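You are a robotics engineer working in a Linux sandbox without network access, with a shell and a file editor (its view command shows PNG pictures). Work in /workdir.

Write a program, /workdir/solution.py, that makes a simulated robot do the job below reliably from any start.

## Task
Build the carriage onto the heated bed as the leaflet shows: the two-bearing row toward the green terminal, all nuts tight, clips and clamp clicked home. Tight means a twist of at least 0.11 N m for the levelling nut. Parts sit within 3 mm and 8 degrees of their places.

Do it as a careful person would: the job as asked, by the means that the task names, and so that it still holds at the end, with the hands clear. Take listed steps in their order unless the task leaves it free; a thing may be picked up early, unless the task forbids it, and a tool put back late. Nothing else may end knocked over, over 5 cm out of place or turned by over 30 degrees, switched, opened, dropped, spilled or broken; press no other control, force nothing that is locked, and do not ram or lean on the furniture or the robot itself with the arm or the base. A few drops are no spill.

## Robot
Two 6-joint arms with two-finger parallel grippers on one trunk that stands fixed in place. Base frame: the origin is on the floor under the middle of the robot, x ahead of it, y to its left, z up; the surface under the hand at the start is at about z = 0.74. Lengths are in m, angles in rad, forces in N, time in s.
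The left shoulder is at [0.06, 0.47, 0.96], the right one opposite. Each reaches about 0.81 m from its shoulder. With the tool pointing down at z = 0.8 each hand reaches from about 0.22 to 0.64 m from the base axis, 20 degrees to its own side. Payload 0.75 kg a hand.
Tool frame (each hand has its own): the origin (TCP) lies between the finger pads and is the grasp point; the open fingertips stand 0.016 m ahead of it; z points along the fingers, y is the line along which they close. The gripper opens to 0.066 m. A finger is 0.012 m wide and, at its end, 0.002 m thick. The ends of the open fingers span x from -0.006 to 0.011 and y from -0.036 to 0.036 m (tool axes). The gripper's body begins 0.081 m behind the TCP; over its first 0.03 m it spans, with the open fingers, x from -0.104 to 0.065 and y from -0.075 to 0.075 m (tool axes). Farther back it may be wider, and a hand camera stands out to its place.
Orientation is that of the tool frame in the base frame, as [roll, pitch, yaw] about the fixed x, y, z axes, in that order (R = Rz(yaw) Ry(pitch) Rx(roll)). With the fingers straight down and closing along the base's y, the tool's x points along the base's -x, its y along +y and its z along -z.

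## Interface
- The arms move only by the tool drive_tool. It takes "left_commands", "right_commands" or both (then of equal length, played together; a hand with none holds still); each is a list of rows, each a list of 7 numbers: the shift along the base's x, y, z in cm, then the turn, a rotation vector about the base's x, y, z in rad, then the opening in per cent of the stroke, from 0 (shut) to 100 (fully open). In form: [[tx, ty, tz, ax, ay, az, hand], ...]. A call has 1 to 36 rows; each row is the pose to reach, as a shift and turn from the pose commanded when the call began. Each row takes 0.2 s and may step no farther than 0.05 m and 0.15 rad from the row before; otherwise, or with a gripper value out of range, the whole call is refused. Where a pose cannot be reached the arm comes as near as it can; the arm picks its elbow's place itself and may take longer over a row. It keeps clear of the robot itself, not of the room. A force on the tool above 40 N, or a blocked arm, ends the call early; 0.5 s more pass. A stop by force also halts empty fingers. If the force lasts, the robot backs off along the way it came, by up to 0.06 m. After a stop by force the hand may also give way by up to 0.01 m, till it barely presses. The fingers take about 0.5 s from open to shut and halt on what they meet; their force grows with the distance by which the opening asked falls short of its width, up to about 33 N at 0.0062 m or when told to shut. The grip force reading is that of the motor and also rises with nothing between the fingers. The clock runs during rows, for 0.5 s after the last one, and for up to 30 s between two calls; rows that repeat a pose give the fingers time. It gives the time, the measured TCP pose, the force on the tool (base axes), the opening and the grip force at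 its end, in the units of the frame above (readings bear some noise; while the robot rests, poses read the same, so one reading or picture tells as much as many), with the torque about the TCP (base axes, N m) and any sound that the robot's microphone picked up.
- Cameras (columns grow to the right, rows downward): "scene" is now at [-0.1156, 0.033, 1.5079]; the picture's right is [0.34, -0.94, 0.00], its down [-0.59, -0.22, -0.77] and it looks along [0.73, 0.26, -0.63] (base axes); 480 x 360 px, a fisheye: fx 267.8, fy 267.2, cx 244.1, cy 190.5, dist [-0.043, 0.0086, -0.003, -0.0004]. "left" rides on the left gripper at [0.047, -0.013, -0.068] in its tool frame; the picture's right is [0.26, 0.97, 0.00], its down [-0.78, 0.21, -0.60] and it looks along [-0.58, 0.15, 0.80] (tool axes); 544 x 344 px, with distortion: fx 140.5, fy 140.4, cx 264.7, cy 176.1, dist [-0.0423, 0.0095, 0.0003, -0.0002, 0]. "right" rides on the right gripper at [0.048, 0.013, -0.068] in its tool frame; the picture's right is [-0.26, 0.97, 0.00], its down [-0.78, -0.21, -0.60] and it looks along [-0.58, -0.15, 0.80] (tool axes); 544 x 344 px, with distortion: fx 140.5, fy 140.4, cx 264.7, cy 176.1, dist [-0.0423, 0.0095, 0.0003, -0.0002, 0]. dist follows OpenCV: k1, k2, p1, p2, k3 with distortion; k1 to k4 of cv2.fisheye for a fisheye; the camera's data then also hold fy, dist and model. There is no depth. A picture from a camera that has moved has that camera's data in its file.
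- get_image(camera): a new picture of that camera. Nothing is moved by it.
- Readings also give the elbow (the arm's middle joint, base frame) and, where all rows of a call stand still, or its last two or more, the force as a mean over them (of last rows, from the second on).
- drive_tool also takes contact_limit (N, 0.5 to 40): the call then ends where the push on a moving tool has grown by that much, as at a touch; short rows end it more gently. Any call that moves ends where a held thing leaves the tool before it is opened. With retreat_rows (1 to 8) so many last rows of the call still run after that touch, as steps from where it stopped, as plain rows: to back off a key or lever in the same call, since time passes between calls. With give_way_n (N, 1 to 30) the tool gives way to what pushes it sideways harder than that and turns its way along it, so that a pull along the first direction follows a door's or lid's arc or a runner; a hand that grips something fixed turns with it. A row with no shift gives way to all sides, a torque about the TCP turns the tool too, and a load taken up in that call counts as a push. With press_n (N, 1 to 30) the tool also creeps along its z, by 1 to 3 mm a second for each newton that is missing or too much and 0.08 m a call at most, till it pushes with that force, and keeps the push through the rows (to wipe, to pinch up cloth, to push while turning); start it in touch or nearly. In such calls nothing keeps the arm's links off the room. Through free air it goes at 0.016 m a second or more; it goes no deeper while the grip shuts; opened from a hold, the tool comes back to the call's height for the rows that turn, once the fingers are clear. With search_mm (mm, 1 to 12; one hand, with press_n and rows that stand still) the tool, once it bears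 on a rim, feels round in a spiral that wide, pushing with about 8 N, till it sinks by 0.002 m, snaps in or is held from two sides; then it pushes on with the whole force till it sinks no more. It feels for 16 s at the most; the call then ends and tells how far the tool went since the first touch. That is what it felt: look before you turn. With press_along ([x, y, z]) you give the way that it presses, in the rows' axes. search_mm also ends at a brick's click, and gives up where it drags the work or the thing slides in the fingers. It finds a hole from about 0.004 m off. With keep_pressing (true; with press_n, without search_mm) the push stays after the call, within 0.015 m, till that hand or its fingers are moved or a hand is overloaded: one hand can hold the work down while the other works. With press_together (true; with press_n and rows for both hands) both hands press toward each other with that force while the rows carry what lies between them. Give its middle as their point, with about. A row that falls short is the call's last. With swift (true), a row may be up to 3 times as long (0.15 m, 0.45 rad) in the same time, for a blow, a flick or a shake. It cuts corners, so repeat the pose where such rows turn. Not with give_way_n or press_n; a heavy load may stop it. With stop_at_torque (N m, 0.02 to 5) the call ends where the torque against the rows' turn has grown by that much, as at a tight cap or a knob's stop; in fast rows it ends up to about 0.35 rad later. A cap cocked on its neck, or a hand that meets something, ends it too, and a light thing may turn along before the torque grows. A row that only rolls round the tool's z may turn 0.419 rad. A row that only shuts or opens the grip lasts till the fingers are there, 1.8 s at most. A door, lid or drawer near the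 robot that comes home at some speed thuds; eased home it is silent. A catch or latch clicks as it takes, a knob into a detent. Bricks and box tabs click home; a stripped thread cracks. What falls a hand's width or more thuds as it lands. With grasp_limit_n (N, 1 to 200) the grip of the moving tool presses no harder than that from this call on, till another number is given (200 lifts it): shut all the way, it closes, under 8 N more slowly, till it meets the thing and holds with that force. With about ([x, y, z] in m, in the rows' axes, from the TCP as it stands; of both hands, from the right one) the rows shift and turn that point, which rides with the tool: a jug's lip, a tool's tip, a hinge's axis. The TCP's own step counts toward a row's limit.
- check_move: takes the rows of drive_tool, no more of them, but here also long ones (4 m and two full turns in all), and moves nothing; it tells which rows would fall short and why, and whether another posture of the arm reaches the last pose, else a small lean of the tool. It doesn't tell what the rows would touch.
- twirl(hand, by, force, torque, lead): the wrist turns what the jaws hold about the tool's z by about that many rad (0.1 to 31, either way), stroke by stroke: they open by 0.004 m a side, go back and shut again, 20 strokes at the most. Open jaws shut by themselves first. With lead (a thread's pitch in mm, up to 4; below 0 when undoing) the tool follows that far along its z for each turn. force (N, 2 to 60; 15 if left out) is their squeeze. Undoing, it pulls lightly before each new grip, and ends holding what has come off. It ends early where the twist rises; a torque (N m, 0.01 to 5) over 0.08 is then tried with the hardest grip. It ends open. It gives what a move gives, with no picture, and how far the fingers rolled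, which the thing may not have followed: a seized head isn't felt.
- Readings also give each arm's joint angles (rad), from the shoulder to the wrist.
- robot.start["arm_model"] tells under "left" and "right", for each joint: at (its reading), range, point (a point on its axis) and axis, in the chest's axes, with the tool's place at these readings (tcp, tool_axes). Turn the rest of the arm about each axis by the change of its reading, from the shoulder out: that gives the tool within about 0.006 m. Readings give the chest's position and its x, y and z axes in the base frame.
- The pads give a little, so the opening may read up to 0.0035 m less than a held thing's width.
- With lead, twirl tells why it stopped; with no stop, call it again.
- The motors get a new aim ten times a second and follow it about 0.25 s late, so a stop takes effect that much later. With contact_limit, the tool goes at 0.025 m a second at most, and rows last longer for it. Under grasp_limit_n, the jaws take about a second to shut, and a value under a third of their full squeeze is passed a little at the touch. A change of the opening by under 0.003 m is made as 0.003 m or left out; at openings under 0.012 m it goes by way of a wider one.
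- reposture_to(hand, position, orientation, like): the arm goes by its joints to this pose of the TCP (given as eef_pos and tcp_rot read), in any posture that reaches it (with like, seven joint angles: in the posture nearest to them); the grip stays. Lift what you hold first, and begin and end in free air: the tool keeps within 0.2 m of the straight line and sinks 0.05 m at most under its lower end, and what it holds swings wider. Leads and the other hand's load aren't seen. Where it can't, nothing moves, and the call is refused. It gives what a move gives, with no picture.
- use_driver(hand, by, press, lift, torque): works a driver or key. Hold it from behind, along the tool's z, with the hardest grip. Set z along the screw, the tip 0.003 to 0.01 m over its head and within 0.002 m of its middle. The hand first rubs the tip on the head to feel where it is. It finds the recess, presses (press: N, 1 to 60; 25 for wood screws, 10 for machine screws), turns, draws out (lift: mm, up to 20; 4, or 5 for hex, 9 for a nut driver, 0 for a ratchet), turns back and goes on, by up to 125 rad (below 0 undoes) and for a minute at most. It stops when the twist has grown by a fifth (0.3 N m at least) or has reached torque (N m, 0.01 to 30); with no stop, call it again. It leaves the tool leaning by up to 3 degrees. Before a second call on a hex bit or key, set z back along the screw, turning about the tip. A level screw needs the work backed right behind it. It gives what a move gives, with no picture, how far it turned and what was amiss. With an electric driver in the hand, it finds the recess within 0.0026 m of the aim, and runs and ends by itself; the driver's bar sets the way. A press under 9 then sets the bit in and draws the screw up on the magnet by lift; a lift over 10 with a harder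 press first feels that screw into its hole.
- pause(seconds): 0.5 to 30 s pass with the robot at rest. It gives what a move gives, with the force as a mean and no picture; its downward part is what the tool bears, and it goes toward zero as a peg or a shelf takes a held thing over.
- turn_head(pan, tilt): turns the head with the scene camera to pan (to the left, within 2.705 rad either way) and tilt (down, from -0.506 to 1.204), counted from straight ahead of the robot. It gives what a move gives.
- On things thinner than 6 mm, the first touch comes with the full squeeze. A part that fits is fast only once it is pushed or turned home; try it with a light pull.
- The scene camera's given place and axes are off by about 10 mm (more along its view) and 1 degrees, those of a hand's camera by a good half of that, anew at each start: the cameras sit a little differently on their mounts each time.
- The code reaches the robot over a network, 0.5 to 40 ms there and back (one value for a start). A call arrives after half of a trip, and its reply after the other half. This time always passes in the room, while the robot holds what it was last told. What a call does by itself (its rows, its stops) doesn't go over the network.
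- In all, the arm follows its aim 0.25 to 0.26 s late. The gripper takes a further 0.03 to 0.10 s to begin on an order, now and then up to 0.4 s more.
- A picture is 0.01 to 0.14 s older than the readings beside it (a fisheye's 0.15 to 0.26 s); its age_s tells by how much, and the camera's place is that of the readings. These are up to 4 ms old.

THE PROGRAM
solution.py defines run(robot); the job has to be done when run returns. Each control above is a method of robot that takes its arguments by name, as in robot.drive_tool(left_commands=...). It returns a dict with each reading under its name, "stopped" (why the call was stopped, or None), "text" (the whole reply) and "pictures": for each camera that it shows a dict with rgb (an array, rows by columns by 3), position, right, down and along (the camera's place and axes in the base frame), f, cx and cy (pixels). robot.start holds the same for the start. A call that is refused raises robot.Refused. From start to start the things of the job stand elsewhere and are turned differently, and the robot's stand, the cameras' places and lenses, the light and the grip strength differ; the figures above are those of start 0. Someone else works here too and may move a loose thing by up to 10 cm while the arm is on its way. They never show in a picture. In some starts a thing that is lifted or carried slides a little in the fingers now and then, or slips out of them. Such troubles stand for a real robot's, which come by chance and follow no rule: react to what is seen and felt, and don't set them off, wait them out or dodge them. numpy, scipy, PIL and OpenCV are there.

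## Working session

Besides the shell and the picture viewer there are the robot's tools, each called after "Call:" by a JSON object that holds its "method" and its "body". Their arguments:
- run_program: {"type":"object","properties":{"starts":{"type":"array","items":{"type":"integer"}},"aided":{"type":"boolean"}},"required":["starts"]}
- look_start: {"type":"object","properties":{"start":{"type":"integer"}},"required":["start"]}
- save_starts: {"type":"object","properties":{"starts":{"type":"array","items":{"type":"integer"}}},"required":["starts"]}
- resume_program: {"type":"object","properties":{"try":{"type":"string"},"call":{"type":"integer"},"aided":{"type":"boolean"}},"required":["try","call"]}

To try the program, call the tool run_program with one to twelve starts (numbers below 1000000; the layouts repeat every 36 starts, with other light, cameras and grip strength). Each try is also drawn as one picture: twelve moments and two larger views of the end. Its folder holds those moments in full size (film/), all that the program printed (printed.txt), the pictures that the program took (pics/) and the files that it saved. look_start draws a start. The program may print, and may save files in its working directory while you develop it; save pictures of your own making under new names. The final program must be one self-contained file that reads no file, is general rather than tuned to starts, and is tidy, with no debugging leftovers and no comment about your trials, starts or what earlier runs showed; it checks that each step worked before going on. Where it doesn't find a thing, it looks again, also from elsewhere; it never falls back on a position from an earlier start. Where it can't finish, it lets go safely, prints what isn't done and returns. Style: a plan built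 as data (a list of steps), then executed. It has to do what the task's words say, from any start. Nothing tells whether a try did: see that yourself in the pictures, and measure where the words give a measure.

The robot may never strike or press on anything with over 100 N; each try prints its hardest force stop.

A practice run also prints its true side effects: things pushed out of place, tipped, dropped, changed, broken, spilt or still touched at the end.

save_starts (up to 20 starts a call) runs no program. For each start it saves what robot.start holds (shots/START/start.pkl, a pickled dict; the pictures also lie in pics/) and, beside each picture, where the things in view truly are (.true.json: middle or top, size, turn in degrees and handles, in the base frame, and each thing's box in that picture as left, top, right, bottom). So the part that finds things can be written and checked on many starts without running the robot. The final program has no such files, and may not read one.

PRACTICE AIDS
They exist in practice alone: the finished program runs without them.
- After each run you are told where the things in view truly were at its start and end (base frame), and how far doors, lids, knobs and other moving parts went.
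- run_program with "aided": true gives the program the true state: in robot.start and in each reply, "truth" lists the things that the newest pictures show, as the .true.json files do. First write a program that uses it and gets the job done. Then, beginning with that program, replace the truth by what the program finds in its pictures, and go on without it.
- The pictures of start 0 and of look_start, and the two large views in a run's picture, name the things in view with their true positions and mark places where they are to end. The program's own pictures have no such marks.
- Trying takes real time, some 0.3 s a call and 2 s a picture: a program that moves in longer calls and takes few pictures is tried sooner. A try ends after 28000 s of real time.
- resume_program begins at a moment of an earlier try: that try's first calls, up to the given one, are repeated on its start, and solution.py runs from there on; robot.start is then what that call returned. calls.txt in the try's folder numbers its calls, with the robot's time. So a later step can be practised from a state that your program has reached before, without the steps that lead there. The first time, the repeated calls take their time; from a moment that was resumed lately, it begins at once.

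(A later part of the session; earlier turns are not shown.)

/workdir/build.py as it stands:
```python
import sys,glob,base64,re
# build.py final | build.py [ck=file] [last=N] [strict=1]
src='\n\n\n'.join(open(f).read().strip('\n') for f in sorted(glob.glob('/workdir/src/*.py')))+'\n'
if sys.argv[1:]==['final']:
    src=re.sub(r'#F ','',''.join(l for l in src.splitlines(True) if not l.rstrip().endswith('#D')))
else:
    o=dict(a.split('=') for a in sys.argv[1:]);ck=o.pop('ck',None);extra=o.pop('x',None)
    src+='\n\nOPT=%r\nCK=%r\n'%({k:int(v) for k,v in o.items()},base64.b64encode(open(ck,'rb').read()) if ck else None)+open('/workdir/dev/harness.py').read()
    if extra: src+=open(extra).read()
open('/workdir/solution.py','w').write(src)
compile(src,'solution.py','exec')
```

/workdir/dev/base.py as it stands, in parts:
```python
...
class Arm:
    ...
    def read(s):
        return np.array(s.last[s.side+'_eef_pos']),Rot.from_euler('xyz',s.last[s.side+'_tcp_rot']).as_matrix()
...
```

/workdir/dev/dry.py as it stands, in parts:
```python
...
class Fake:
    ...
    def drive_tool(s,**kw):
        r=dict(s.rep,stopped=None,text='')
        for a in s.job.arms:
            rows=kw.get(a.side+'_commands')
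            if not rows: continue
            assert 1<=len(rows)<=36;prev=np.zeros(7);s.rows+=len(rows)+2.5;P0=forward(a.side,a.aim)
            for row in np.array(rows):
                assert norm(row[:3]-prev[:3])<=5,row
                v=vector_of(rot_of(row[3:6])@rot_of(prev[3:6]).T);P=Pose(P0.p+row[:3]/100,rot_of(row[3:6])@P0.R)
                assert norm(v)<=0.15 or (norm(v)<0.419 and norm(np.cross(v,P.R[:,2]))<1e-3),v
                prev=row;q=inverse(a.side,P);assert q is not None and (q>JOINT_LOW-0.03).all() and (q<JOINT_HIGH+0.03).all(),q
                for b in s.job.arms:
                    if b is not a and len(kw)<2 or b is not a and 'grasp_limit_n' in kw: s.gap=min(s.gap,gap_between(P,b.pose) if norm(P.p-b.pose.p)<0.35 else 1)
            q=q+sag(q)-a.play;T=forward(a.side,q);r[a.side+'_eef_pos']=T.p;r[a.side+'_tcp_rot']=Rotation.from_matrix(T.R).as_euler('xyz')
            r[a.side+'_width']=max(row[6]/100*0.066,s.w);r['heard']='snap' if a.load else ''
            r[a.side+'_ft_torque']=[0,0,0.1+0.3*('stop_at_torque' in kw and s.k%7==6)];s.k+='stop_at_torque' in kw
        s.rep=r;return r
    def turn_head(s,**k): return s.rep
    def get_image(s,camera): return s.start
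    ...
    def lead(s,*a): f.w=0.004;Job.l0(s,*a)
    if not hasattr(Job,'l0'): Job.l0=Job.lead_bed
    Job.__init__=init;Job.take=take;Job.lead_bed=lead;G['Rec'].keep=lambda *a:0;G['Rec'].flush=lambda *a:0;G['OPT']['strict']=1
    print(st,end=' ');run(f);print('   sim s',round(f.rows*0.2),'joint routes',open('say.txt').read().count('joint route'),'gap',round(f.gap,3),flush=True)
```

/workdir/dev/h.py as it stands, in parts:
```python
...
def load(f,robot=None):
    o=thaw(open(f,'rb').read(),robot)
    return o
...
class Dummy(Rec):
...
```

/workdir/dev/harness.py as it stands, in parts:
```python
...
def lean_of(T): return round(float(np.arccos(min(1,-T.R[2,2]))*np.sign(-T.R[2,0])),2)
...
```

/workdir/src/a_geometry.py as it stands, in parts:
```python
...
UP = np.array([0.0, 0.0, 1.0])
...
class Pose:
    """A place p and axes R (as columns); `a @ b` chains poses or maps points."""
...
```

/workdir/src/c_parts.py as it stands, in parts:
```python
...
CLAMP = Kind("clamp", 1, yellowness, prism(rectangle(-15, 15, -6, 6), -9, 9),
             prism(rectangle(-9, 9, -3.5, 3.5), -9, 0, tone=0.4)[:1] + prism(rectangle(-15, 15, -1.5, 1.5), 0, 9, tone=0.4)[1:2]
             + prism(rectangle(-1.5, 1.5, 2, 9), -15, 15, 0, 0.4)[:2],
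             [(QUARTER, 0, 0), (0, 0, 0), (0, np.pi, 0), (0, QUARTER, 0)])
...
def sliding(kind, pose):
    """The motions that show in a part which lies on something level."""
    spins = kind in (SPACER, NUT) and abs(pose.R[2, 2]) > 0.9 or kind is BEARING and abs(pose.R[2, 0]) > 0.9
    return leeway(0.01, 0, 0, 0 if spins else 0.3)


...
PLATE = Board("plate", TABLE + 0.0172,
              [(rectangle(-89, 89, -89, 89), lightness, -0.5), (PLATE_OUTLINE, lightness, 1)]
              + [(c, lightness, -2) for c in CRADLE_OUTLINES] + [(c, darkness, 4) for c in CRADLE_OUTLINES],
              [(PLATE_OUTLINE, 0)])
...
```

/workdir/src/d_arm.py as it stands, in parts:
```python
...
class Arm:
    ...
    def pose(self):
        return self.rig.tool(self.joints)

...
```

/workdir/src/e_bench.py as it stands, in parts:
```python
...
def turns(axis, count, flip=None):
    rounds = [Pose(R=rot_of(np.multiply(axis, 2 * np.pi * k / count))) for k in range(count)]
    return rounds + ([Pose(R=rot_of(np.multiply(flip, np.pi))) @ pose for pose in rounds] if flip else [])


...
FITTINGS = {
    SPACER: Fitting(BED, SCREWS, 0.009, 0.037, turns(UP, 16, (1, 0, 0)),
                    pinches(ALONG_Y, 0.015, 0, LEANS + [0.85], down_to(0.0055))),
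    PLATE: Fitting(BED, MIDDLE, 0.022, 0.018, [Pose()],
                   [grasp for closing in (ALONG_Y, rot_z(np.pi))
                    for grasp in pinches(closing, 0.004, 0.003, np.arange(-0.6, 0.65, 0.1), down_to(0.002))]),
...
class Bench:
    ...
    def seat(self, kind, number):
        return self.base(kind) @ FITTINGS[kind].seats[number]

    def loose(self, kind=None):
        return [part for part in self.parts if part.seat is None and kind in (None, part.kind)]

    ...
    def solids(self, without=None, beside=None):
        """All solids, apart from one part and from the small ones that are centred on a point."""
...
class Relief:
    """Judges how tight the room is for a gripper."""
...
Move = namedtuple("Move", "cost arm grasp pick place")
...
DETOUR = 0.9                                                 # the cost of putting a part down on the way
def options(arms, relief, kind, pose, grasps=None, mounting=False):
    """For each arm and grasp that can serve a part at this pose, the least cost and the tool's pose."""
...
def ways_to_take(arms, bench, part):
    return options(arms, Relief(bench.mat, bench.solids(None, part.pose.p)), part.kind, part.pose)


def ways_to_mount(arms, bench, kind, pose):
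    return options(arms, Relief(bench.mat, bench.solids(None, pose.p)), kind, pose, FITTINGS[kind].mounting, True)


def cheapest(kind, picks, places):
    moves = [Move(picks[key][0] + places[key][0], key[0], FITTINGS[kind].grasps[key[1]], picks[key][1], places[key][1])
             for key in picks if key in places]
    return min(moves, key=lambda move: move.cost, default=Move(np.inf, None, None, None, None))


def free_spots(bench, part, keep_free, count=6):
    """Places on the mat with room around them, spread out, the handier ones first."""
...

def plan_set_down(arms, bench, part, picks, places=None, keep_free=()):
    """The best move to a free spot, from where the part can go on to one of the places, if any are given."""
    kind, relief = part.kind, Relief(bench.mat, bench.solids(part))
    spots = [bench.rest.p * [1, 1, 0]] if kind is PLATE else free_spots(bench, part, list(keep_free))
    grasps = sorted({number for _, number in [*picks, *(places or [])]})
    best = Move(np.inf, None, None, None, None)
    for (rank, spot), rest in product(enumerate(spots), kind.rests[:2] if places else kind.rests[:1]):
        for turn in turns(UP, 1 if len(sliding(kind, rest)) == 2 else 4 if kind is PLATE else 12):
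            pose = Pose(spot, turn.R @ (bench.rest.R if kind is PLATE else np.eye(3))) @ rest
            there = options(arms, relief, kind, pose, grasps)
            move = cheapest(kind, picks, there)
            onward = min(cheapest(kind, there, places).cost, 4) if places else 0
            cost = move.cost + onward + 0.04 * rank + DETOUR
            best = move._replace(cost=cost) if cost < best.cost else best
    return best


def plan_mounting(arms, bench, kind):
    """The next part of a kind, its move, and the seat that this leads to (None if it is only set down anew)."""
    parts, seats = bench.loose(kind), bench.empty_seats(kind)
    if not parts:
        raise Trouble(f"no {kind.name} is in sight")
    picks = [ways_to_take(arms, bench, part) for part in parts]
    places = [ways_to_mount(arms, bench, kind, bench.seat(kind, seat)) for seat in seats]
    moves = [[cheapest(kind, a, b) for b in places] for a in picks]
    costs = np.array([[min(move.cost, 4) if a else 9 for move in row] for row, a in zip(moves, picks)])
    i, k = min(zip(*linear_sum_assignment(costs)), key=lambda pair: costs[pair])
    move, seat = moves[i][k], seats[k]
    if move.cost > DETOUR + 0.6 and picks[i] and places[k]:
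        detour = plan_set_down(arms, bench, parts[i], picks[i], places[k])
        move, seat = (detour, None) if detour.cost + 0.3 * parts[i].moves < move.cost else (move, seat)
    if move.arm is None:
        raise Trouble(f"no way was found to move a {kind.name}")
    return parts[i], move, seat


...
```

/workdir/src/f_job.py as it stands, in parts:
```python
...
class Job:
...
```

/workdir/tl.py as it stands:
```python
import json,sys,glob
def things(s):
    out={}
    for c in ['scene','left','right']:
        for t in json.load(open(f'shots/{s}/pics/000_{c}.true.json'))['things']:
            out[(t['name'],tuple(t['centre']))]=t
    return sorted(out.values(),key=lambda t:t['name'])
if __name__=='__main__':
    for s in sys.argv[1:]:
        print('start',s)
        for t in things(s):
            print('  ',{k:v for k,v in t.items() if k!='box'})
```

```bash
cd /workdir/dev; python3 - <<'E'
s=open('dry.py').read()
s=s.replace("[0,0,0.1+0.3*('stop_at_torque' in kw and s.k%7==6)];s.k+='stop_at_torque' in kw","[0,0,0.1+0.3*(s.job.bench is not None and any(p.turned>38 and not p.tight for p in s.job.bench.parts))]")
s=s.replace("    def turn_head(s,**k)","    def reposture_to(s,**k): return s.rep\n    def turn_head(s,**k)")
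s=s.replace("Job.l0=Job.lead_bed","Job.l0=Job.lead_bed;Job.g0=Job.tighten").replace("Job.lead_bed=lead;","Job.lead_bed=lead;Job.tighten=lambda s,k:(setattr(f,'w',0.038),Job.g0(s,k));")
open('dry.py','w').write(s)
E
time python3 dry.py 0 4 6 30; tail -5 /tmp/say.txt
```

```text
0 The carriage is built.
   sim s 943 joint routes 1 gap 0.053
4 The carriage is built.
   sim s 1022 joint routes 1 gap 0.041
6 The carriage is built.
   sim s 1020 joint routes 6 gap 0.034
30 click home the belt clamp: no clamp came to lie so that it could be mounted
   sim s 1020 joint routes 2 gap 0.053
   ! 693 None snap False
  [693] set down l miss [ 0. -0. -0.] 0.0 F [-0.1  0.7  0.7] w 0.018
   ! 694 None snap False
TROUBLE [695] click home the belt clamp: no clamp came to lie so that it could be mounted
END call 695 t 0 real 21
real	0m55.339s
user	0m55.232s
sys	0m0.208s
```

```bash
cd /workdir/dev; grep -A60 "== 21" /tmp/say.txt | grep -E "take|inspect" | cut -c1-150; python3 ../tl.py 2>/dev/null; cd ..; python3 tl.py 30 | cut -c1-150 | grep -E "clamp|bed"
```

```text
inspect [[0.99, 0.99], [0.99, 0.99]] [None, None]
[607] take clamp left [300. 160. 746.] 4.9 leans -0.0 0.0
[618] take clamp left [300. 150. 746.] 4.9 leans -0.0 0.0
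[629] take clamp left [300. 150. 746.] 4.9 leans -0.0 0.0
[640] take clamp left [300. 150. 746.] 4.9 leans -0.0 0.0
[651] take clamp left [300. 150. 746.] 4.9 leans -0.0 0.0
[662] take clamp left [300. 150. 746.] 4.9 leans -0.0 0.0
[673] take clamp left [300. 150. 746.] 4.9 leans -0.0 0.0
   {'name': 'belt clamp', 'centre': [0.299, -0.059, 0.746], 'size': [0.03, 0.012, 0.018], 'yaw': 135.0, 'tilt': 90, 'foot_top_z': [0.74, 0.752]}
   {'name': 'heated bed', 'centre': [0.521, -0.013, 0.76], 'size': [0.18, 0.18, 0.04], 'yaw': 88.0, 'tilt': 0, 'foot_top_z': [0.74, 0.78]}
```

```bash
cd /workdir/dev; cat > t_30.py <<'E'
from h import *
import time
j=load('/tmp/ck21.pkl',Dummy())[2];b=j.bench;arms=j.arms
print(b.bed.p,np.degrees(b.bed.yaw))
c=b.loose(CLAMP)[0];print(c.pose.p,c.pose.R)
picks=ways_to_take(arms,b,c);places=ways_to_mount(arms,b,CLAMP,b.seat(CLAMP,0))
f=lambda d:[(a.side[0],n,round(v[0],2),lean_of(v[1])) for (a,n),v in d.items()]
print('picks',f(picks));print('places',f(places))
print(free_spots(b,c,[]))
t=time.time();mv=plan_set_down(arms,b,c,picks,places);print(mv.cost,mv.place.p,time.time()-t)
E
python3 t_30.py
```

```text
[0.39  0.    0.743] 89.99130249122412
[0.3   0.16  0.746] [[ 1.  0. -0.]
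 [ 0.  0. -1.]
 [-0.  1.  0.]]
picks [('l', 9, 0.0, 0.0), ('l', 10, 0.13, 0.2), ('l', 11, 0.02, -0.2), ('l', 12, 0.45, 0.4), ('r', 13, 0.52, -0.4), ('l', 13, 0.08, -0.4), ('l', 14, 0.5, 0.6), ('l', 16, 0.5, 0.72), ('l', 26, 0.83, 0.85), ('l', 27, 0.0, -0.0), ('l', 28, 0.02, 0.2), ('l', 29, 0.14, -0.2), ('l', 30, 0.1, 0.4), ('l', 31, 0.47, -0.4), ('l', 33, 0.74, -0.6), ('l', 35, 1.03, -0.72), ('l', 72, 0.0, 0.0), ('l', 73, 0.02, 0.2), ('l', 74, 0.07, -0.2), ('l', 75, 0.08, 0.4), ('l', 76, 0.22, -0.4), ('l', 77, 0.17, 0.6), ('l', 78, 0.29, -0.6), ('l', 79, 0.23, 0.72), ('l', 80, 0.37, -0.72), ('l', 89, 0.3, 0.85), ('l', 90, 0.0, -0.0), ('l', 91, 0.02, 0.2), ('l', 92, 0.07, -0.2), ('l', 93, 0.08, 0.4), ('l', 94, 0.22, -0.4), ('l', 95, 0.17, 0.6), ('l', 96, 0.29, -0.6), ('l', 97, 0.23, 0.72), ('l', 98, 0.37, -0.72), ('l', 107, 0.3, 0.85), ('l', 108, 0.0, -0.0), ('l', 109, 0.07, 0.2), ('l', 110, 0.02, -0.2), ('l', 111, 0.21, 0.4), ('l', 112, 0.08, -0.4), ('l', 113, 0.29, 0.6), ('l', 114, 0.17, -0.6), ('l', 115, 0.37, 0.72), ('l', 125, 0.47, 0.85), ('l', 126, 0.0, -0.0), ('l', 127, 0.07, 0.2), ('l', 128, 0.02, -0.2), ('l', 129, 0.21, 0.4), ('l', 130, 0.08, -0.4), ('l', 131, 0.29, 0.6), ('l', 132, 0.17, -0.6), ('l', 133, 0.37, 0.72), ('l', 143, 0.47, 0.85)]
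places [('r', 0, 0.44, 0.0), ('l', 0, 0.44, 0.0), ('r', 1, 0.57, 0.2), ('l', 1, 0.57, 0.2), ('r', 2, 1.28, -0.2), ('l', 2, 1.28, -0.2), ('r', 3, 1.1, 0.4), ('l', 3, 1.1, 0.4)]
[array([0.3 , 0.15, 0.  ]), array([0.36, 0.15, 0.  ]), array([0.33, 0.21, 0.  ]), array([0.4, 0.2, 0. ]), array([0.42, 0.14, 0.  ]), array([0.27, 0.21, 0.  ])]
4.9 [0.303 0.15  0.762] 1.0382885932922363
```

```bash
cd /workdir/dev; cat >> t_30.py <<'E'
relief=Relief(b.mat,b.solids(c))
for spot in free_spots(b,c,[]):
  for turn in turns(UP,12):
    pose=Pose(spot,turn.R)@CLAMP.rests[1]
    there=options(arms,relief,CLAMP,pose,range(36))
    print(spot[:2],round(pose.yaw,1),[x for x in f(there) if abs(x[3])>0.65])
  break
E
python3 t_30.py | tail -12; grep -E "take clamp" /tmp/say.txt | head -2
```

```text
[0.3  0.15] 0.0 [('l', 7, 0.5, 0.72), ('l', 8, 0.83, -0.72), ('l', 17, 0.66, 0.85)]
[0.3  0.15] 0.5 []
[0.3  0.15] 1.0 [('l', 7, 0.89, 0.72), ('l', 8, 0.88, -0.72), ('l', 17, 1.11, 0.85)]
[0.3  0.15] 1.6 [('l', 7, 0.23, 0.72), ('l', 8, 0.36, -0.72), ('l', 17, 0.3, 0.85)]
[0.3  0.15] 2.1 [('l', 7, 0.26, 0.72), ('r', 7, 0.29, 0.72), ('r', 8, 0.28, -0.72), ('l', 8, 0.28, -0.72), ('l', 17, 0.33, 0.85), ('r', 17, 0.38, 0.85)]
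[0.3  0.15] 2.6 [('l', 7, 0.31, 0.72), ('l', 8, 0.51, -0.72), ('l', 17, 0.39, 0.85)]
[0.3  0.15] 3.1 [('l', 7, 0.5, 0.72), ('l', 8, 0.83, -0.72), ('l', 17, 0.66, 0.85)]
[0.3  0.15] -2.6 []
[0.3  0.15] -2.1 [('l', 7, 0.89, 0.72), ('l', 8, 0.88, -0.72), ('l', 17, 1.11, 0.85)]
[0.3  0.15] -1.6 [('l', 7, 0.23, 0.72), ('l', 8, 0.36, -0.72), ('l', 17, 0.3, 0.85)]
[0.3  0.15] -1.0 [('r', 7, 0.29, 0.72), ('l', 7, 0.26, 0.72), ('r', 8, 0.28, -0.72), ('l', 8, 0.28, -0.72), ('r', 17, 0.38, 0.85), ('l', 17, 0.33, 0.85)]
[0.3  0.15] -0.5 [('l', 7, 0.31, 0.72), ('l', 8, 0.51, -0.72), ('l', 17, 0.39, 0.85)]
[87] take clamp left [299. -59. 746.] 0.91 leans 0.0 0.0
[607] take clamp left [300. 160. 746.] 4.9 leans -0.0 0.0
```

```bash
cd /workdir; python3 - <<'E'
E='src/e_bench.py'
s=open(E).read()
a=s.index("def plan_set_down(");b=s.index("def plan_mounting(")
s=s[:a]+'''def plan_set_down(arms, bench, part, picks, places=None, keep_free=()):
    """The best move to a free spot; given places, to one from where the part gets to these in one or two moves."""
    kind, relief = part.kind, Relief(bench.mat, bench.solids(part))
    spots = [bench.rest.p * [1, 1, 0]] if kind is PLATE else free_spots(bench, part, list(keep_free))
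    best, further = Move(np.inf, None, None, None, None), dict(places or {})
    for rest in kind.rests[1::-1] if places and FITTINGS[kind].clicks else kind.rests[:1]:
        places = dict(further)
        count = 1 if len(sliding(kind, rest)) == 2 else 4 if kind is PLATE else 12
        for (rank, spot), turn in product(enumerate(spots), turns(UP, count)):
            pose = Pose(spot, turn.R @ (bench.rest.R if kind is PLATE else np.eye(3))) @ rest
            there = options(arms, relief, kind, pose)
            move = cheapest(kind, picks, there)
            extra = DETOUR + 0.04 * rank + (min(cheapest(kind, there, places).cost, 5) if places else 0)
            best = move._replace(cost=move.cost + extra) if move.cost + extra < best.cost else best
            for key, (cost, tool) in there.items():
                if cost + extra < further.get(key, [np.inf])[0]:
                    further[key] = (cost + extra, tool)
    return best


'''+s[b:]
open(E,'w').write(s)
E
cd dev; python3 t_30.py | sed -n 7,8p | cut -c1-200; time python3 dry.py 30;  grep -E "take clamp" /tmp/say.txt
```

```text
[array([0.3 , 0.15, 0.  ]), array([0.36, 0.15, 0.  ]), array([0.33, 0.21, 0.  ]), array([0.4, 0.2, 0. ]), array([0.42, 0.14, 0.  ]), array([0.27, 0.21, 0.  ])]
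2.812188619620343 [0.3   0.153 0.762] 1.755915641784668
30 The carriage is built.
   sim s 1005 joint routes 3 gap 0.053
[87] take clamp left [299. -59. 746.] 0.91 leans 0.0 0.0
[607] take clamp left [300. 160. 746.] 2.81 leans -0.0 0.0
[618] take clamp left [300. 150. 746.] 1.91 leans 0.85 -0.72
[630] take clamp left [300. 150. 749.] 0.44 leans -0.0 0.0
real	0m16.724s
user	0m16.855s
sys	0m0.064s
```

```bash
cd /workdir; python3 build.py && (nohup bash -c 'for i in $(seq 1 400); do free -m | sed -n 2p; sleep 3; done' > /tmp/mem.txt 2>&1 &)
```

```text
(no output)
```

Call:
{"method": "run_program", "body": {"starts": [0,1,2,3,5,6,7,10,13,30], "aided": true}}

```text
start 0: the program ran to its end; ended at 347 s after 215 calls; force stops 0; side effects: hb spacer0 is still touched; picture: runs/039_start0/film.png
truly, at the start (base frame, m): heated bed middle [0.537, -0.011, 0.76], turned -91.0 degrees; carriage plate middle [0.498, 0.256, 0.762], turned -101.0 degrees; silicone spacer middle [0.322, 0.106, 0.749], turned -26.0 degrees; silicone spacer middle [0.396, 0.081, 0.749], turned -180.0 degrees; silicone spacer middle [0.394, -0.044, 0.749], turned 157.0 degrees; silicone spacer middle [0.362, 0.29, 0.749], turned 53.0 degrees; linear bearing middle [0.404, -0.196, 0.752], turned -158.0 degrees; linear bearing middle [0.441, -0.181, 0.752], turned -158.0 degrees; linear bearing middle [0.478, -0.165, 0.752], turned -158.0 degrees; levelling nut middle [0.31, -0.091, 0.748], turned -40.0 degrees; levelling nut middle [0.318, -0.247, 0.748], turned 1.0 degrees; levelling nut middle [0.595, -0.193, 0.748], turned 178.0 degrees; levelling nut middle [0.654, -0.222, 0.748], turned -15.0 degrees; bearing clip middle [0.359, 0.166, 0.747], turned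 5.0 degrees; bearing clip middle [0.495, -0.269, 0.747], turned -59.0 degrees; bearing clip middle [0.555, -0.25, 0.747], turned -18.0 degrees
truly, at the end (base frame, m): heated bed middle [0.372, -0.012, 0.76], turned -91.0 degrees; carriage plate middle [0.498, 0.256, 0.762], turned -101.0 degrees; silicone spacer middle [0.436, -0.079, 0.828], turned 64.0 degrees; silicone spacer middle [0.301, -0.081, 0.753], turned 23.0 degrees; silicone spacer middle [0.302, 0.059, 0.753], turned 133.0 degrees; silicone spacer middle [0.442, 0.057, 0.753], turned -105.0 degrees; linear bearing middle [0.404, -0.196, 0.752], turned -158.0 degrees; linear bearing middle [0.441, -0.181, 0.752], turned -158.0 degrees; linear bearing middle [0.478, -0.165, 0.752], turned -158.0 degrees; levelling nut middle [0.334, -0.161, 0.748], turned -62.0 degrees; levelling nut middle [0.318, -0.247, 0.748], turned 1.0 degrees; bearing clip middle [0.495, -0.269, 0.747], turned -59.0 degrees; bearing clip middle [0.555, -0.25, 0.747], turned -18.0 degrees; belt clamp middle [0.335, 0.228, 0.746], turned 150.0 degrees; bearing cradle middle [0.441, -0.181, 0.745], turned -68.0 degrees; green stepper driver middle [0.42, -0.325, 0.746], turned -99.0 degrees
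CRASH

start 1: the program ran to its end; ended at 1455 s after 902 calls; force stops 1, the hardest at 40 N; side effects: none; picture: runs/039_start1/film.png
truly, at the start (base frame, m): heated bed middle [0.567, 0.109, 0.76], turned -89.0 degrees; carriage plate middle [0.586, 0.327, 0.762], turned -75.0 degrees; silicone spacer middle [0.389, 0.061, 0.749], turned 77.0 degrees; silicone spacer middle [0.416, 0.197, 0.749], turned -77.0 degrees; silicone spacer middle [0.388, 0.247, 0.749], turned -68.0 degrees; silicone spacer middle [0.377, 0.4, 0.749], turned 97.0 degrees; linear bearing middle [0.333, -0.086, 0.752], turned -176.0 degrees; linear bearing middle [0.373, -0.083, 0.752], turned -176.0 degrees; linear bearing middle [0.412, -0.081, 0.752], turned -176.0 degrees; levelling nut middle [0.474, -0.093, 0.748], turned 44.0 degrees; levelling nut middle [0.434, 0.13, 0.748], turned -63.0 degrees; levelling nut middle [0.619, -0.183, 0.748], turned 122.0 degrees; levelling nut middle [0.545, -0.124, 0.748], turned -117.0 degrees; bearing clip middle [0.308, 0.296, 0.747], turned 166.0 degrees; bearing clip middle [0.651, -0.119, 0.747], turned -5.0 degrees; bearing clip middle [0.424, -0.022, 0.747], turned -44.0 degrees
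truly, at the end (base frame, m): heated bed middle [0.367, 0.126, 0.76], turned -90.0 degrees; carriage plate middle [0.367, 0.126, 0.77], turned -89.0 degrees; silicone spacer middle [0.296, 0.055, 0.753], turned 157.0 degrees; silicone spacer middle [0.437, 0.196, 0.753], turned 34.0 degrees; silicone spacer middle [0.437, 0.057, 0.753], turned 21.0 degrees; silicone spacer middle [0.296, 0.196, 0.753], turned 53.0 degrees; linear bearing middle [0.333, -0.086, 0.752], turned -176.0 degrees; linear bearing middle [0.373, -0.083, 0.752], turned -176.0 degrees; linear bearing middle [0.412, -0.081, 0.752], turned -176.0 degrees; levelling nut middle [0.297, 0.056, 0.779], turned 66.0 degrees; levelling nut middle [0.437, 0.196, 0.779], turned -40.0 degrees; levelling nut middle [0.621, -0.183, 0.748], turned 125.0 degrees; levelling nut middle [0.437, 0.056, 0.779], turned -95.0 degrees; bearing clip middle [0.308, 0.296, 0.747], turned 166.0 degrees; bearing clip middle [0.651, -0.119, 0.747], turned -5.0 degrees; belt clamp middle [0.33, -0.007, 0.746], turned -180.0 degrees
draw the bed within reach: a clamp is no longer where it was
put on spacer 4: stopped in row 7 (right hand): the force on the tool passed its limit at 40 N (the readings are from after the stop); the commanded pose is now the measured one
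put on nut 4: a nut did not go onto its seat
put on nut 4: a nut did not go onto its seat
put on nut 4: a nut did not go onto its seat
put on nut 4: a nut did not go onto its seat
Not done: put on nut 4; tighten nut 1; tighten nut 3; tighten nut 2; tighten nut 4; lay in bearing 1; lay in bearing 2; lay in bearing 3; click home clip 1; click home clip 2; click home clip 3; click home the belt clamp; check the carriage

start 2: the program ran to its end; ended at 447 s after 280 calls; force stops 0; side effects: hb thumb3 is still touched; picture: runs/039_start2/film.png
truly, at the start (base frame, m): heated bed middle [0.534, 0.03, 0.76], turned -83.0 degrees; carriage plate middle [0.557, 0.255, 0.762], turned -79.0 degrees; silicone spacer middle [0.322, 0.227, 0.749], turned 41.0 degrees; silicone spacer middle [0.386, 0.289, 0.749], turned 116.0 degrees; silicone spacer middle [0.393, 0.18, 0.749], turned 13.0 degrees; silicone spacer middle [0.31, 0.189, 0.749], turned 175.0 degrees; linear bearing middle [0.422, -0.203, 0.752], turned 156.0 degrees; linear bearing middle [0.459, -0.219, 0.752], turned 156.0 degrees; linear bearing middle [0.495, -0.236, 0.752], turned 156.0 degrees; levelling nut middle [0.502, -0.132, 0.748], turned 163.0 degrees; levelling nut middle [0.336, -0.244, 0.748], turned -58.0 degrees; levelling nut middle [0.358, 0.008, 0.748], turned 138.0 degrees; levelling nut middle [0.637, -0.199, 0.748], turned 56.0 degrees; bearing clip middle [0.288, -0.178, 0.747], turned -151.0 degrees; bearing clip middle [0.655, -0.336, 0.747], turned 75.0 degrees; belt clamp middle [0.401, 0.136, 0.746], turned -165.0 degrees
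truly, at the end (base frame, m): heated bed middle [0.375, -0.009, 0.76], turned -85.0 degrees; carriage plate middle [0.374, -0.009, 0.77], turned -85.0 degrees; silicone spacer middle [0.438, 0.067, 0.753], turned -135.0 degrees; silicone spacer middle [0.451, -0.073, 0.753], turned -106.0 degrees; linear bearing middle [0.422, -0.203, 0.752], turned 156.0 degrees; linear bearing middle [0.459, -0.219, 0.752], turned 156.0 degrees; linear bearing middle [0.495, -0.236, 0.752], turned 156.0 degrees; levelling nut middle [0.299, 0.054, 0.779], turned -102.0 degrees; levelling nut middle [0.45, -0.073, 0.779], turned 82.0 degrees; levelling nut middle [0.311, -0.085, 0.779], turned 120.0 degrees; levelling nut middle [0.438, 0.067, 0.828], turned -88.0 degrees; bearing clip middle [0.288, -0.178, 0.747], turned -151.0 degrees; bearing clip middle [0.621, -0.113, 0.747], turned -33.0 degrees; belt clamp middle [0.401, 0.136, 0.746], turned -165.0 degrees; carriage rest middle [0.557, 0.255, 0.747], turned -79.0 degrees; bearing cradle middle [0.459, -0.219, 0.745], turned -114.0 degrees
CRASH

start 3: the program ran to its end; ended at 738 s after 441 calls; force stops 1, the hardest at 40 N; side effects: hb thumb0 is still touched; picture: runs/039_start3/film.png
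truly, at the start (base frame, m): heated bed middle [0.54, 0.015, 0.76], turned -90.0 degrees; carriage plate middle [0.553, 0.258, 0.762], turned -109.0 degrees; silicone spacer middle [0.386, 0.098, 0.749], turned 114.0 degrees; silicone spacer middle [0.415, -0.029, 0.749], turned -165.0 degrees; silicone spacer middle [0.316, -0.008, 0.749], turned 151.0 degrees; silicone spacer middle [0.599, -0.127, 0.749], turned 70.0 degrees; linear bearing middle [0.355, -0.168, 0.752], turned 178.0 degrees; linear bearing middle [0.395, -0.169, 0.752], turned 178.0 degrees; linear bearing middle [0.435, -0.17, 0.752], turned 178.0 degrees; levelling nut middle [0.621, -0.288, 0.748], turned -79.0 degrees; levelling nut middle [0.645, -0.179, 0.748], turned 95.0 degrees; levelling nut middle [0.338, -0.229, 0.748], turned -174.0 degrees; levelling nut middle [0.492, -0.115, 0.748], turned -19.0 degrees; bearing clip middle [0.408, 0.197, 0.747], turned -84.0 degrees; bearing clip middle [0.419, -0.082, 0.747], turned -168.0 degrees; bearing clip middle [0.529, -0.182, 0.747], turned 99.0 degrees
truly, at the end (base frame, m): heated bed middle [0.385, 0.0, 0.76], turned -91.0 degrees; carriage plate middle [0.386, 0.001, 0.77], turned -91.0 degrees; silicone spacer middle [0.456, 0.07, 0.753], turned -112.0 degrees; linear bearing middle [0.355, -0.168, 0.752], turned 178.0 degrees; linear bearing middle [0.395, -0.169, 0.752], turned 178.0 degrees; linear bearing middle [0.435, -0.17, 0.752], turned 178.0 degrees; levelling nut middle [0.46, 0.073, 0.833], turned 169.0 degrees; levelling nut middle [0.315, -0.069, 0.779], turned -41.0 degrees; levelling nut middle [0.455, -0.071, 0.779], turned 0.0 degrees; levelling nut middle [0.316, 0.071, 0.779], turned 23.0 degrees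; bearing clip middle [0.408, 0.197, 0.747], turned -84.0 degrees; belt clamp middle [0.396, 0.141, 0.746], turned 60.0 degrees; carriage rest middle [0.553, 0.258, 0.747], turned -109.0 degrees; bearing cradle middle [0.395, -0.169, 0.745], turned -92.0 degrees; leaflet middle [0.821, -0.017, 0.873], turned -83.0 degrees; fuse stand middle [0.555, -0.355, 0.746], turned -90.0 degrees
put on spacer 4: stopped in row 7 (right hand): the force on the tool passed its limit at 40 N (the readings are from after the stop); the commanded pose is now the measured one
CRASH

start 5: the program ran to its end; ended at 813 s after 519 calls; force stops 0; side effects: hb thumb3 is still touched; picture: runs/039_start5/film.png
truly, at the start (base frame, m): heated bed middle [0.554, 0.02, 0.76], turned -92.0 degrees; carriage plate middle [0.498, 0.239, 0.762], turned -104.0 degrees; silicone spacer middle [0.368, 0.187, 0.749], turned 53.0 degrees; silicone spacer middle [0.363, 0.087, 0.749], turned 58.0 degrees; silicone spacer middle [0.356, -0.126, 0.749], turned 14.0 degrees; silicone spacer middle [0.374, -0.071, 0.749], turned -33.0 degrees; linear bearing middle [0.307, -0.21, 0.752], turned -170.0 degrees; linear bearing middle [0.346, -0.203, 0.752], turned -170.0 degrees; linear bearing middle [0.386, -0.196, 0.752], turned -170.0 degrees; levelling nut middle [0.5, -0.27, 0.748], turned 42.0 degrees; levelling nut middle [0.591, -0.172, 0.748], turned -112.0 degrees; levelling nut middle [0.571, -0.273, 0.748], turned 132.0 degrees; levelling nut middle [0.666, -0.238, 0.748], turned 175.0 degrees; bearing clip middle [0.422, 0.064, 0.747], turned -149.0 degrees; bearing clip middle [0.32, 0.032, 0.747], turned 170.0 degrees; bearing clip middle [0.312, 0.11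, 0.747], turned 123.0 degrees
truly, at the end (base frame, m): heated bed middle [0.384, -0.005, 0.76], turned -91.0 degrees; carriage plate middle [0.384, -0.005, 0.77], turned -91.0 degrees; silicone spacer middle [0.315, 0.067, 0.753], turned 7.0 degrees; silicone spacer middle [0.455, 0.063, 0.753], turned -32.0 degrees; linear bearing middle [0.307, -0.21, 0.752], turned -170.0 degrees; linear bearing middle [0.346, -0.203, 0.752], turned -170.0 degrees; linear bearing middle [0.386, -0.196, 0.752], turned -170.0 degrees; levelling nut middle [0.315, 0.066, 0.779], turned -70.0 degrees; levelling nut middle [0.312, -0.074, 0.779], turned 112.0 degrees; levelling nut middle [0.452, -0.076, 0.779], turned -49.0 degrees; levelling nut middle [0.453, 0.063, 0.83], turned 91.0 degrees; bearing clip middle [0.367, 0.257, 0.747], turned 150.0 degrees; bearing clip middle [0.326, 0.156, 0.747], turned 121.0 degrees; belt clamp middle [0.456, -0.212, 0.746], turned 90.0 degrees; carriage rest middle [0.497, 0.239, 0.747], turned -105.0 degrees; bearing cradle middle [0.346, -0.203, 0.745], turned -80.0 degrees
put on the plate: stopped in row 1 (left hand): the held thing left the tool; the commanded pose is now the measured one
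put on the plate: stopped in row 1 (left hand): the held thing left the tool; the commanded pose is now the measured one
CRASH

start 6: the program ran to its end; ended at 1523 s after 975 calls; force stops 1, the hardest at 42 N; side effects: none; picture: runs/039_start6/film.png
truly, at the start (base frame, m): heated bed middle [0.558, -0.16, 0.76], turned -101.0 degrees; carriage plate middle [0.566, 0.092, 0.762], turned -100.0 degrees; silicone spacer middle [0.364, 0.054, 0.749], turned 129.0 degrees; silicone spacer middle [0.407, 0.067, 0.749], turned 125.0 degrees; silicone spacer middle [0.416, -0.184, 0.749], turned -28.0 degrees; silicone spacer middle [0.334, -0.076, 0.749], turned 93.0 degrees; linear bearing middle [0.397, -0.319, 0.752], turned -178.0 degrees; linear bearing middle [0.437, -0.318, 0.752], turned -178.0 degrees; linear bearing middle [0.477, -0.316, 0.752], turned -178.0 degrees; levelling nut middle [0.369, 0.001, 0.748], turned -49.0 degrees; levelling nut middle [0.552, -0.324, 0.748], turned -169.0 degrees; levelling nut middle [0.701, -0.38, 0.748], turned 37.0 degrees; levelling nut middle [0.566, -0.39, 0.748], turned 113.0 degrees; bearing clip middle [0.324, 0.118, 0.747], turned 70.0 degrees; bearing clip middle [0.409, -0.137, 0.747], turned 73.0 degrees; bearing clip middle [0.372, -0.233, 0.747], turned -30.0 degrees
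truly, at the end (base frame, m): heated bed middle [0.378, -0.135, 0.76], turned -97.0 degrees; carriage plate middle [0.377, -0.135, 0.77], turned -97.0 degrees; silicone spacer middle [0.457, -0.074, 0.753], turned 129.0 degrees; silicone spacer middle [0.317, -0.056, 0.753], turned -142.0 degrees; linear bearing middle [0.411, -0.11, 0.777], turned 173.0 degrees; linear bearing middle [0.348, -0.131, 0.777], turned 170.0 degrees; linear bearing middle [0.404, -0.168, 0.777], turned 173.0 degrees; levelling nut middle [0.456, -0.075, 0.774], turned 39.0 degrees; levelling nut middle [0.438, -0.214, 0.774], turned 132.0 degrees; levelling nut middle [0.299, -0.196, 0.774], turned -136.0 degrees; levelling nut middle [0.318, -0.057, 0.774], turned 109.0 degrees; bearing clip middle [0.324, 0.118, 0.747], turned 70.0 degrees; bearing clip middle [0.434, 0.002, 0.747], turned 60.0 degrees; bearing clip middle [0.362, -0.261, 0.747], turned 1.0 degrees; belt clamp middle [0.322, -0.288, 0.746], turned 108.0 degrees; orange terminal block middle [0.355, -0.475, 0.75], turned -97.0 degrees
click home clip 1: a clip did not go onto its seat
click home clip 1: stopped in row 2 (left hand): the force on the tool passed its limit at 42 N (the readings are from after the stop); the commanded pose is now the measured one
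click home clip 1: a pose is out of reach
click home clip 1: the fingers did not get down beside a clip
Not done: click home clip 1; click home clip 2; click home clip 3; click home the belt clamp; check the carriage

start 7: the program ran to its end; ended at 627 s after 396 calls; force stops 0; side effects: hb thumb1 is still touched; picture: runs/039_start7/film.png
truly, at the start (base frame, m): heated bed middle [0.495, 0.035, 0.76], turned -94.0 degrees; carriage plate middle [0.561, 0.244, 0.762], turned -98.0 degrees; silicone spacer middle [0.388, 0.313, 0.749], turned -128.0 degrees; silicone spacer middle [0.318, 0.138, 0.749], turned 21.0 degrees; silicone spacer middle [0.301, 0.31, 0.749], turned 38.0 degrees; silicone spacer middle [0.341, 0.082, 0.749], turned -81.0 degrees; linear bearing middle [0.386, -0.221, 0.752], turned 174.0 degrees; linear bearing middle [0.426, -0.225, 0.752], turned 174.0 degrees; linear bearing middle [0.466, -0.229, 0.752], turned 174.0 degrees; levelling nut middle [0.34, 0.013, 0.748], turned -51.0 degrees; levelling nut middle [0.725, -0.262, 0.748], turned -75.0 degrees; levelling nut middle [0.624, -0.155, 0.748], turned -1.0 degrees; levelling nut middle [0.53, -0.191, 0.748], turned -147.0 degrees; bearing clip middle [0.406, 0.269, 0.747], turned -79.0 degrees; bearing clip middle [0.378, -0.103, 0.747], turned -34.0 degrees; bearing clip middle [0.323, -0.066, 0.747], turned -104.0 degrees
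truly, at the end (base frame, m): heated bed middle [0.393, -0.004, 0.76], turned -89.0 degrees; carriage plate middle [0.394, -0.004, 0.77], turned -89.0 degrees; linear bearing middle [0.386, -0.221, 0.752], turned 174.0 degrees; linear bearing middle [0.426, -0.225, 0.752], turned 174.0 degrees; levelling nut middle [0.464, -0.073, 0.779], turned 178.0 degrees; levelling nut middle [0.461, 0.071, 0.825], turned 158.0 degrees; levelling nut middle [0.324, -0.075, 0.779], turned -135.0 degrees; levelling nut middle [0.322, 0.065, 0.779], turned 171.0 degrees; bearing clip middle [0.406, 0.269, 0.747], turned -79.0 degrees; bearing clip middle [0.386, -0.142, 0.747], turned -178.0 degrees; belt clamp middle [0.358, 0.211, 0.746], turned 63.0 degrees; carriage rest middle [0.56, 0.244, 0.747], turned -98.0 degrees; bearing cradle middle [0.426, -0.225, 0.745], turned -96.0 degrees; leaflet middle [0.794, 0.007, 0.873], turned -96.0 degrees; handled divider middle [0.69, 0.44, 0.788], turned 0.0 degrees
draw the bed within reach: a clip is no longer where it was
CRASH

start 10: the program ran to its end; ended at 575 s after 346 calls; force stops 0; side effects: hb thumb1 is still touched; picture: runs/039_start10/film.png
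truly, at the start (base frame, m): heated bed middle [0.556, -0.048, 0.76], turned 172.0 degrees; carriage plate middle [0.578, 0.193, 0.762], turned -83.0 degrees; silicone spacer middle [0.424, 0.024, 0.749], turned -71.0 degrees; silicone spacer middle [0.4, 0.087, 0.749], turned -31.0 degrees; silicone spacer middle [0.447, 0.127, 0.749], turned -107.0 degrees; silicone spacer middle [0.357, -0.094, 0.749], turned 64.0 degrees; linear bearing middle [0.381, -0.23, 0.752], turned -178.0 degrees; linear bearing middle [0.421, -0.228, 0.752], turned -178.0 degrees; linear bearing middle [0.461, -0.227, 0.752], turned -178.0 degrees; levelling nut middle [0.611, -0.232, 0.748], turned 104.0 degrees; levelling nut middle [0.412, -0.306, 0.748], turned 134.0 degrees; levelling nut middle [0.53, -0.193, 0.748], turned 173.0 degrees; levelling nut middle [0.575, -0.302, 0.748], turned -56.0 degrees; bearing clip middle [0.421, -0.072, 0.747], turned -9.0 degrees; bearing clip middle [0.371, 0.001, 0.747], turned 31.0 degrees; bearing clip middle [0.704, -0.315, 0.747], turned 157.0 degrees
truly, at the end (base frame, m): heated bed middle [0.373, 0.002, 0.76], turned 173.0 degrees; carriage plate middle [0.373, 0.001, 0.77], turned 173.0 degrees; silicone spacer middle [0.312, 0.08, 0.753], turned -136.0 degrees; silicone spacer middle [0.433, -0.075, 0.753], turned -165.0 degrees; linear bearing middle [0.381, -0.23, 0.752], turned -178.0 degrees; linear bearing middle [0.421, -0.228, 0.752], turned -178.0 degrees; linear bearing middle [0.461, -0.227, 0.752], turned -178.0 degrees; levelling nut middle [0.311, 0.08, 0.779], turned 142.0 degrees; levelling nut middle [0.447, 0.062, 0.824], turned -172.0 degrees; levelling nut middle [0.434, -0.076, 0.779], turned -170.0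 degrees; levelling nut middle [0.295, -0.059, 0.779], turned -62.0 degrees; bearing clip middle [0.444, -0.169, 0.747], turned 91.0 degrees; bearing clip middle [0.334, 0.203, 0.747], turned 179.0 degrees; bearing clip middle [0.704, -0.315, 0.747], turned 157.0 degrees; belt clamp middle [0.456, 0.19, 0.746], turned 89.0 degrees; carriage rest middle [0.577, 0.193, 0.747], turned -83.0 degrees
CRASH

start 13: the program ran to its end; ended at 1057 s after 671 calls; force stops 0; side effects: hb thumb2 is still touched; picture: runs/039_start13/film.png
truly, at the start (base frame, m): heated bed middle [0.582, 0.037, 0.76], turned -92.0 degrees; carriage plate middle [0.567, 0.251, 0.762], turned -74.0 degrees; silicone spacer middle [0.349, 0.356, 0.749], turned 147.0 degrees; silicone spacer middle [0.421, 0.0, 0.749], turned 137.0 degrees; silicone spacer middle [0.423, -0.07, 0.749], turned -135.0 degrees; silicone spacer middle [0.394, 0.05, 0.749], turned -62.0 degrees; linear bearing middle [0.435, -0.12, 0.752], turned 175.0 degrees; linear bearing middle [0.475, -0.123, 0.752], turned 175.0 degrees; linear bearing middle [0.515, -0.127, 0.752], turned 175.0 degrees; levelling nut middle [0.44, -0.192, 0.748], turned 179.0 degrees; levelling nut middle [0.541, -0.201, 0.748], turned -110.0 degrees; levelling nut middle [0.692, -0.137, 0.748], turned -87.0 degrees; levelling nut middle [0.587, -0.114, 0.748], turned 157.0 degrees; bearing clip middle [0.422, 0.191, 0.747], turned 35.0 degrees; bearing clip middle [0.46, -0.027, 0.747], turned -179.0 degrees; belt clamp middle [0.376, -0.002, 0.746], turned -81.0 degrees
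truly, at the end (base frame, m): heated bed middle [0.395, 0.025, 0.76], turned -88.0 degrees; carriage plate middle [0.395, 0.024, 0.77], turned -88.0 degrees; silicone spacer middle [0.467, -0.042, 0.753], turned -65.0 degrees; silicone spacer middle [0.462, 0.098, 0.753], turned 161.0 degrees; linear bearing middle [0.435, -0.12, 0.752], turned 175.0 degrees; linear bearing middle [0.515, -0.127, 0.752], turned 175.0 degrees; levelling nut middle [0.322, 0.093, 0.779], turned 45.0 degrees; levelling nut middle [0.467, -0.043, 0.779], turned -18.0 degrees; levelling nut middle [0.457, 0.097, 0.826], turned -108.0 degrees; levelling nut middle [0.327, -0.047, 0.779], turned 63.0 degrees; bearing clip middle [0.429, 0.335, 0.747], turned -172.0 degrees; bearing clip middle [0.422, 0.191, 0.747], turned 35.0 degrees; belt clamp middle [0.383, 0.161, 0.746], turned -60.0 degrees; carriage rest middle [0.566, 0.251, 0.747], turned -74.0 degrees; bearing cradle middle [0.475, -0.123, 0.745], turned -95.0 degrees; leaflet middle [0.857, 0.116, 0.873], turned -86.0 degrees
draw the bed within reach: a spacer is no longer where it was
put on spacer 3: a spacer does not sit on its seat
put on nut 4: the fingers did not get down beside a nut
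put on nut 4: the fingers did not get down beside a nut
CRASH

start 30: the program ran to its end; ended at 676 s after 412 calls; force stops 0; side effects: hb thumb1 is still touched; picture: runs/039_start30/film.png
truly, at the start (base frame, m): heated bed middle [0.521, -0.013, 0.76], turned 88.0 degrees; carriage plate middle [0.511, 0.205, 0.762], turned -80.0 degrees; silicone spacer middle [0.319, 0.098, 0.749], turned 56.0 degrees; silicone spacer middle [0.267, 0.219, 0.749], turned 69.0 degrees; silicone spacer middle [0.268, 0.007, 0.749], turned -85.0 degrees; silicone spacer middle [0.369, 0.066, 0.749], turned 124.0 degrees; linear bearing middle [0.384, -0.166, 0.752], turned 152.0 degrees; linear bearing middle [0.42, -0.184, 0.752], turned 152.0 degrees; linear bearing middle [0.455, -0.203, 0.752], turned 152.0 degrees; levelling nut middle [0.528, -0.324, 0.748], turned 2.0 degrees; levelling nut middle [0.289, -0.259, 0.748], turned 37.0 degrees; levelling nut middle [0.56, -0.173, 0.748], turned -82.0 degrees; levelling nut middle [0.593, -0.312, 0.748], turned 66.0 degrees; bearing clip middle [0.369, 0.213, 0.747], turned -19.0 degrees; bearing clip middle [0.382, 0.014, 0.747], turned -88.0 degrees; belt clamp middle [0.299, -0.059, 0.746], turned 135.0 degrees
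truly, at the end (base frame, m): heated bed middle [0.383, 0.005, 0.76], turned 90.0 degrees; carriage plate middle [0.383, 0.005, 0.77], turned 89.0 degrees; silicone spacer middle [0.452, -0.066, 0.753], turned 7.0 degrees; linear bearing middle [0.384, -0.166, 0.752], turned 152.0 degrees; linear bearing middle [0.42, -0.184, 0.752], turned 152.0 degrees; linear bearing middle [0.455, -0.203, 0.752], turned 152.0 degrees; levelling nut middle [0.453, -0.066, 0.779], turned 140.0 degrees; levelling nut middle [0.449, 0.074, 0.829], turned 4.0 degrees; levelling nut middle [0.313, -0.065, 0.779], turned 164.0 degrees; levelling nut middle [0.313, 0.075, 0.779], turned 132.0 degrees; bearing clip middle [0.369, 0.213, 0.747], turned -19.0 degrees; bearing clip middle [0.298, -0.155, 0.747], turned -178.0 degrees; bearing clip middle [0.638, -0.146, 0.747], turned 16.0 degrees; carriage rest middle [0.51, 0.207, 0.747], turned -79.0 degrees; bearing cradle middle [0.42, -0.184, 0.745], turned -118.0 degrees; leaflet middle [0.776, 0.053, 0.873], turned -87.0 degrees
put on the plate: stopped in row 5 (left hand): the held thing left the tool; the commanded pose is now the measured one
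CRASH
```

```bash
cd /workdir; awk '{print $3}' /tmp/mem.txt | sort -n | tail -1; for d in runs/039_*; do echo $d $(tail -1 $d/say.txt); grep TROUBLE $d/say.txt | cut -c1-200; done
```

```text
2779
runs/039_start0 END call 215 t 347 real 495
runs/039_start1 END call 902 t 1455 real 1933
TROUBLE [112] draw the bed within reach: a clamp is no longer where it was
TROUBLE [297] put on spacer 4: stopped in row 7 (right hand): the force on the tool passed its limit at 40 N (the readings are from after the stop); the commanded pose is now the measured one
TROUBLE [520] put on nut 4: a nut did not go onto its seat
TROUBLE [642] put on nut 4: a nut did not go onto its seat
TROUBLE [764] put on nut 4: a nut did not go onto its seat
TROUBLE [886] put on nut 4: a nut did not go onto its seat
runs/039_start10 END call 346 t 575 real 858
runs/039_start13 END call 671 t 1057 real 1443
TROUBLE [75] draw the bed within reach: a spacer is no longer where it was
TROUBLE [312] put on spacer 3: a spacer does not sit on its seat
TROUBLE [510] put on nut 4: the fingers did not get down beside a nut
TROUBLE [588] put on nut 4: the fingers did not get down beside a nut
runs/039_start2 END call 280 t 447 real 682
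runs/039_start3 END call 441 t 738 real 1086
TROUBLE [245] put on spacer 4: stopped in row 7 (right hand): the force on the tool passed its limit at 40 N (the readings are from after the stop); the commanded pose is now the measured one
runs/039_start30 END call 412 t 676 real 1052
TROUBLE [233] put on the plate: stopped in row 5 (left hand): the held thing left the tool; the commanded pose is now the measured one
runs/039_start5 END call 519 t 813 real 1125
TROUBLE [263] put on the plate: stopped in row 1 (left hand): the held thing left the tool; the commanded pose is now the measured one
TROUBLE [349] put on the plate: stopped in row 1 (left hand): the held thing left the tool; the commanded pose is now the measured one
runs/039_start6 END call 975 t 1523 real 2441
TROUBLE [680] click home clip 1: a clip did not go onto its seat
TROUBLE [792] click home clip 1: stopped in row 2 (left hand): the force on the tool passed its limit at 42 N (the readings are from after the stop); the commanded pose is now the measured one
TROUBLE [880] click home clip 1: a pose is out of reach
TROUBLE [967] click home clip 1: the fingers did not get down beside a clip
runs/039_start7 END call 396 t 627 real 886
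TROUBLE [114] draw the bed within reach: a clip is no longer where it was
```

```bash
cd /workdir; for s in 0 2; do tail -22 runs/039_start$s/say.txt | cut -c1-170 | grep -v "\^\^\|~~"; done; for s in 3 5 7 10 13 30; do grep -B3 Traceback runs/039_start$s/say.txt | head -3 | cut -c1-140; done
```

```text
  File "solution.py", line 1940, in run
    try: _run(robot)
  File "solution.py", line 1838, in run
    action(job, *details)
  File "solution.py", line 1655, in mount
    self.insert(move.arm, seat, way_round)
  File "solution.py", line 1670, in insert
    self.check_base(arm, fitting.base)
  File "solution.py", line 1517, in check_base
    shots[-1].hide(points)
  File "solution.py", line 199, in hide
    self.hidden = cv2.polylines(cv2.fillConvexPoly(mask, hull, 1), [hull], True, 1, 5) > 0
cv2.error: OpenCV(4.12.0) /io/opencv/modules/imgproc/src/drawing.cpp:2404: error: (-215:Assertion failed) points.checkVector(2, CV_32S) >= 0 in function 'fillConvexPoly'


END call 215 t 347 real 495
  File "solution.py", line 1940, in run
    try: _run(robot)
  File "solution.py", line 1838, in run
    action(job, *details)
  File "solution.py", line 1655, in mount
    self.insert(move.arm, seat, way_round)
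  File "solution.py", line 1670, in insert
    self.check_base(arm, fitting.base)
  File "solution.py", line 1517, in check_base
    shots[-1].hide(points)
  File "solution.py", line 199, in hide
    self.hidden = cv2.polylines(cv2.fillConvexPoly(mask, hull, 1), [hull], True, 1, 5) > 0
cv2.error: OpenCV(4.12.0) /io/opencv/modules/imgproc/src/drawing.cpp:2404: error: (-215:Assertion failed) points.checkVector(2, CV_32S) >= 0 in function 'fillConvexPoly'


END call 280 t 447 real 682
  [431] hover 0.98 [ 0.3 -0.7  0. ] T[0 3 0]
  [432] down r miss [-0.3 -0.7 -1.2] 0.4 F [-9.5 -5.6  2.9] w 0.0543
   joint route right [ 0.5211  0.8624  1.0871 -0.6681  1.1024 -1.5076] [0.8177 0.9957 0.826  0.4867 0.918  2.2283]
  [509] down r miss [-1.9 -1.1 -2.4] 0.2 F [-13.4  -6.3   3.4] w 0.0536
  [510] down r miss [-1.5 -0.2 -2.6] 0.8 F [-7.2 -4.5  2.4] w 0.0536
  [511] down r miss [0.3 0.5 1.2] 0.3 F [-10.6  -6.4   3.1] w 0.0536
  [386] hover 0.98 [ 1.2 -0.3  0. ] T[6 1 0]
  [387] down r miss [-0.7 -1.6 -1.5] 0.4 F [-12.1  -5.7   3. ] w 0.0538
  [388] down r miss [-0.7 -0.1 -0.4] 0.1 F [-6.2 -3.   3.7] w 0.0538
  [336] hover 0.99 [-0.1  0.3  0. ] T[3 1 0]
  [337] down r miss [-1.8 -0.5 -1.3] 0.3 F [-4.7 -3.   2.3] w 0.0545
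  [338] down r miss [ 0.6  0.2 -0.2] 0.3 F [-5.9 -3.3  1.4] w 0.0545
  [665] hover 0.99 [-0.4  0.5  0. ] T[6 4 0]
  [666] down r miss [-0.6 -1.1 -2.1] 0.2 F [-11.2  -3.7   4.3] w 0.054
  [667] down r miss [1.2 0.1 0.3] 0.3 F [-12.7  -3.6   4.5] w 0.054
  [402] hover 0.98 [-0.1 -0.6  0. ] T[-1  4  0]
  [403] down r miss [-0.3 -3.1 -0.6] 0.1 F [-2.5 -5.2  2.4] w 0.0536
  [404] down r miss [-0.1 -1.   0.2] 0.3 F [-4.4 -3.3  3. ] w 0.0536
```

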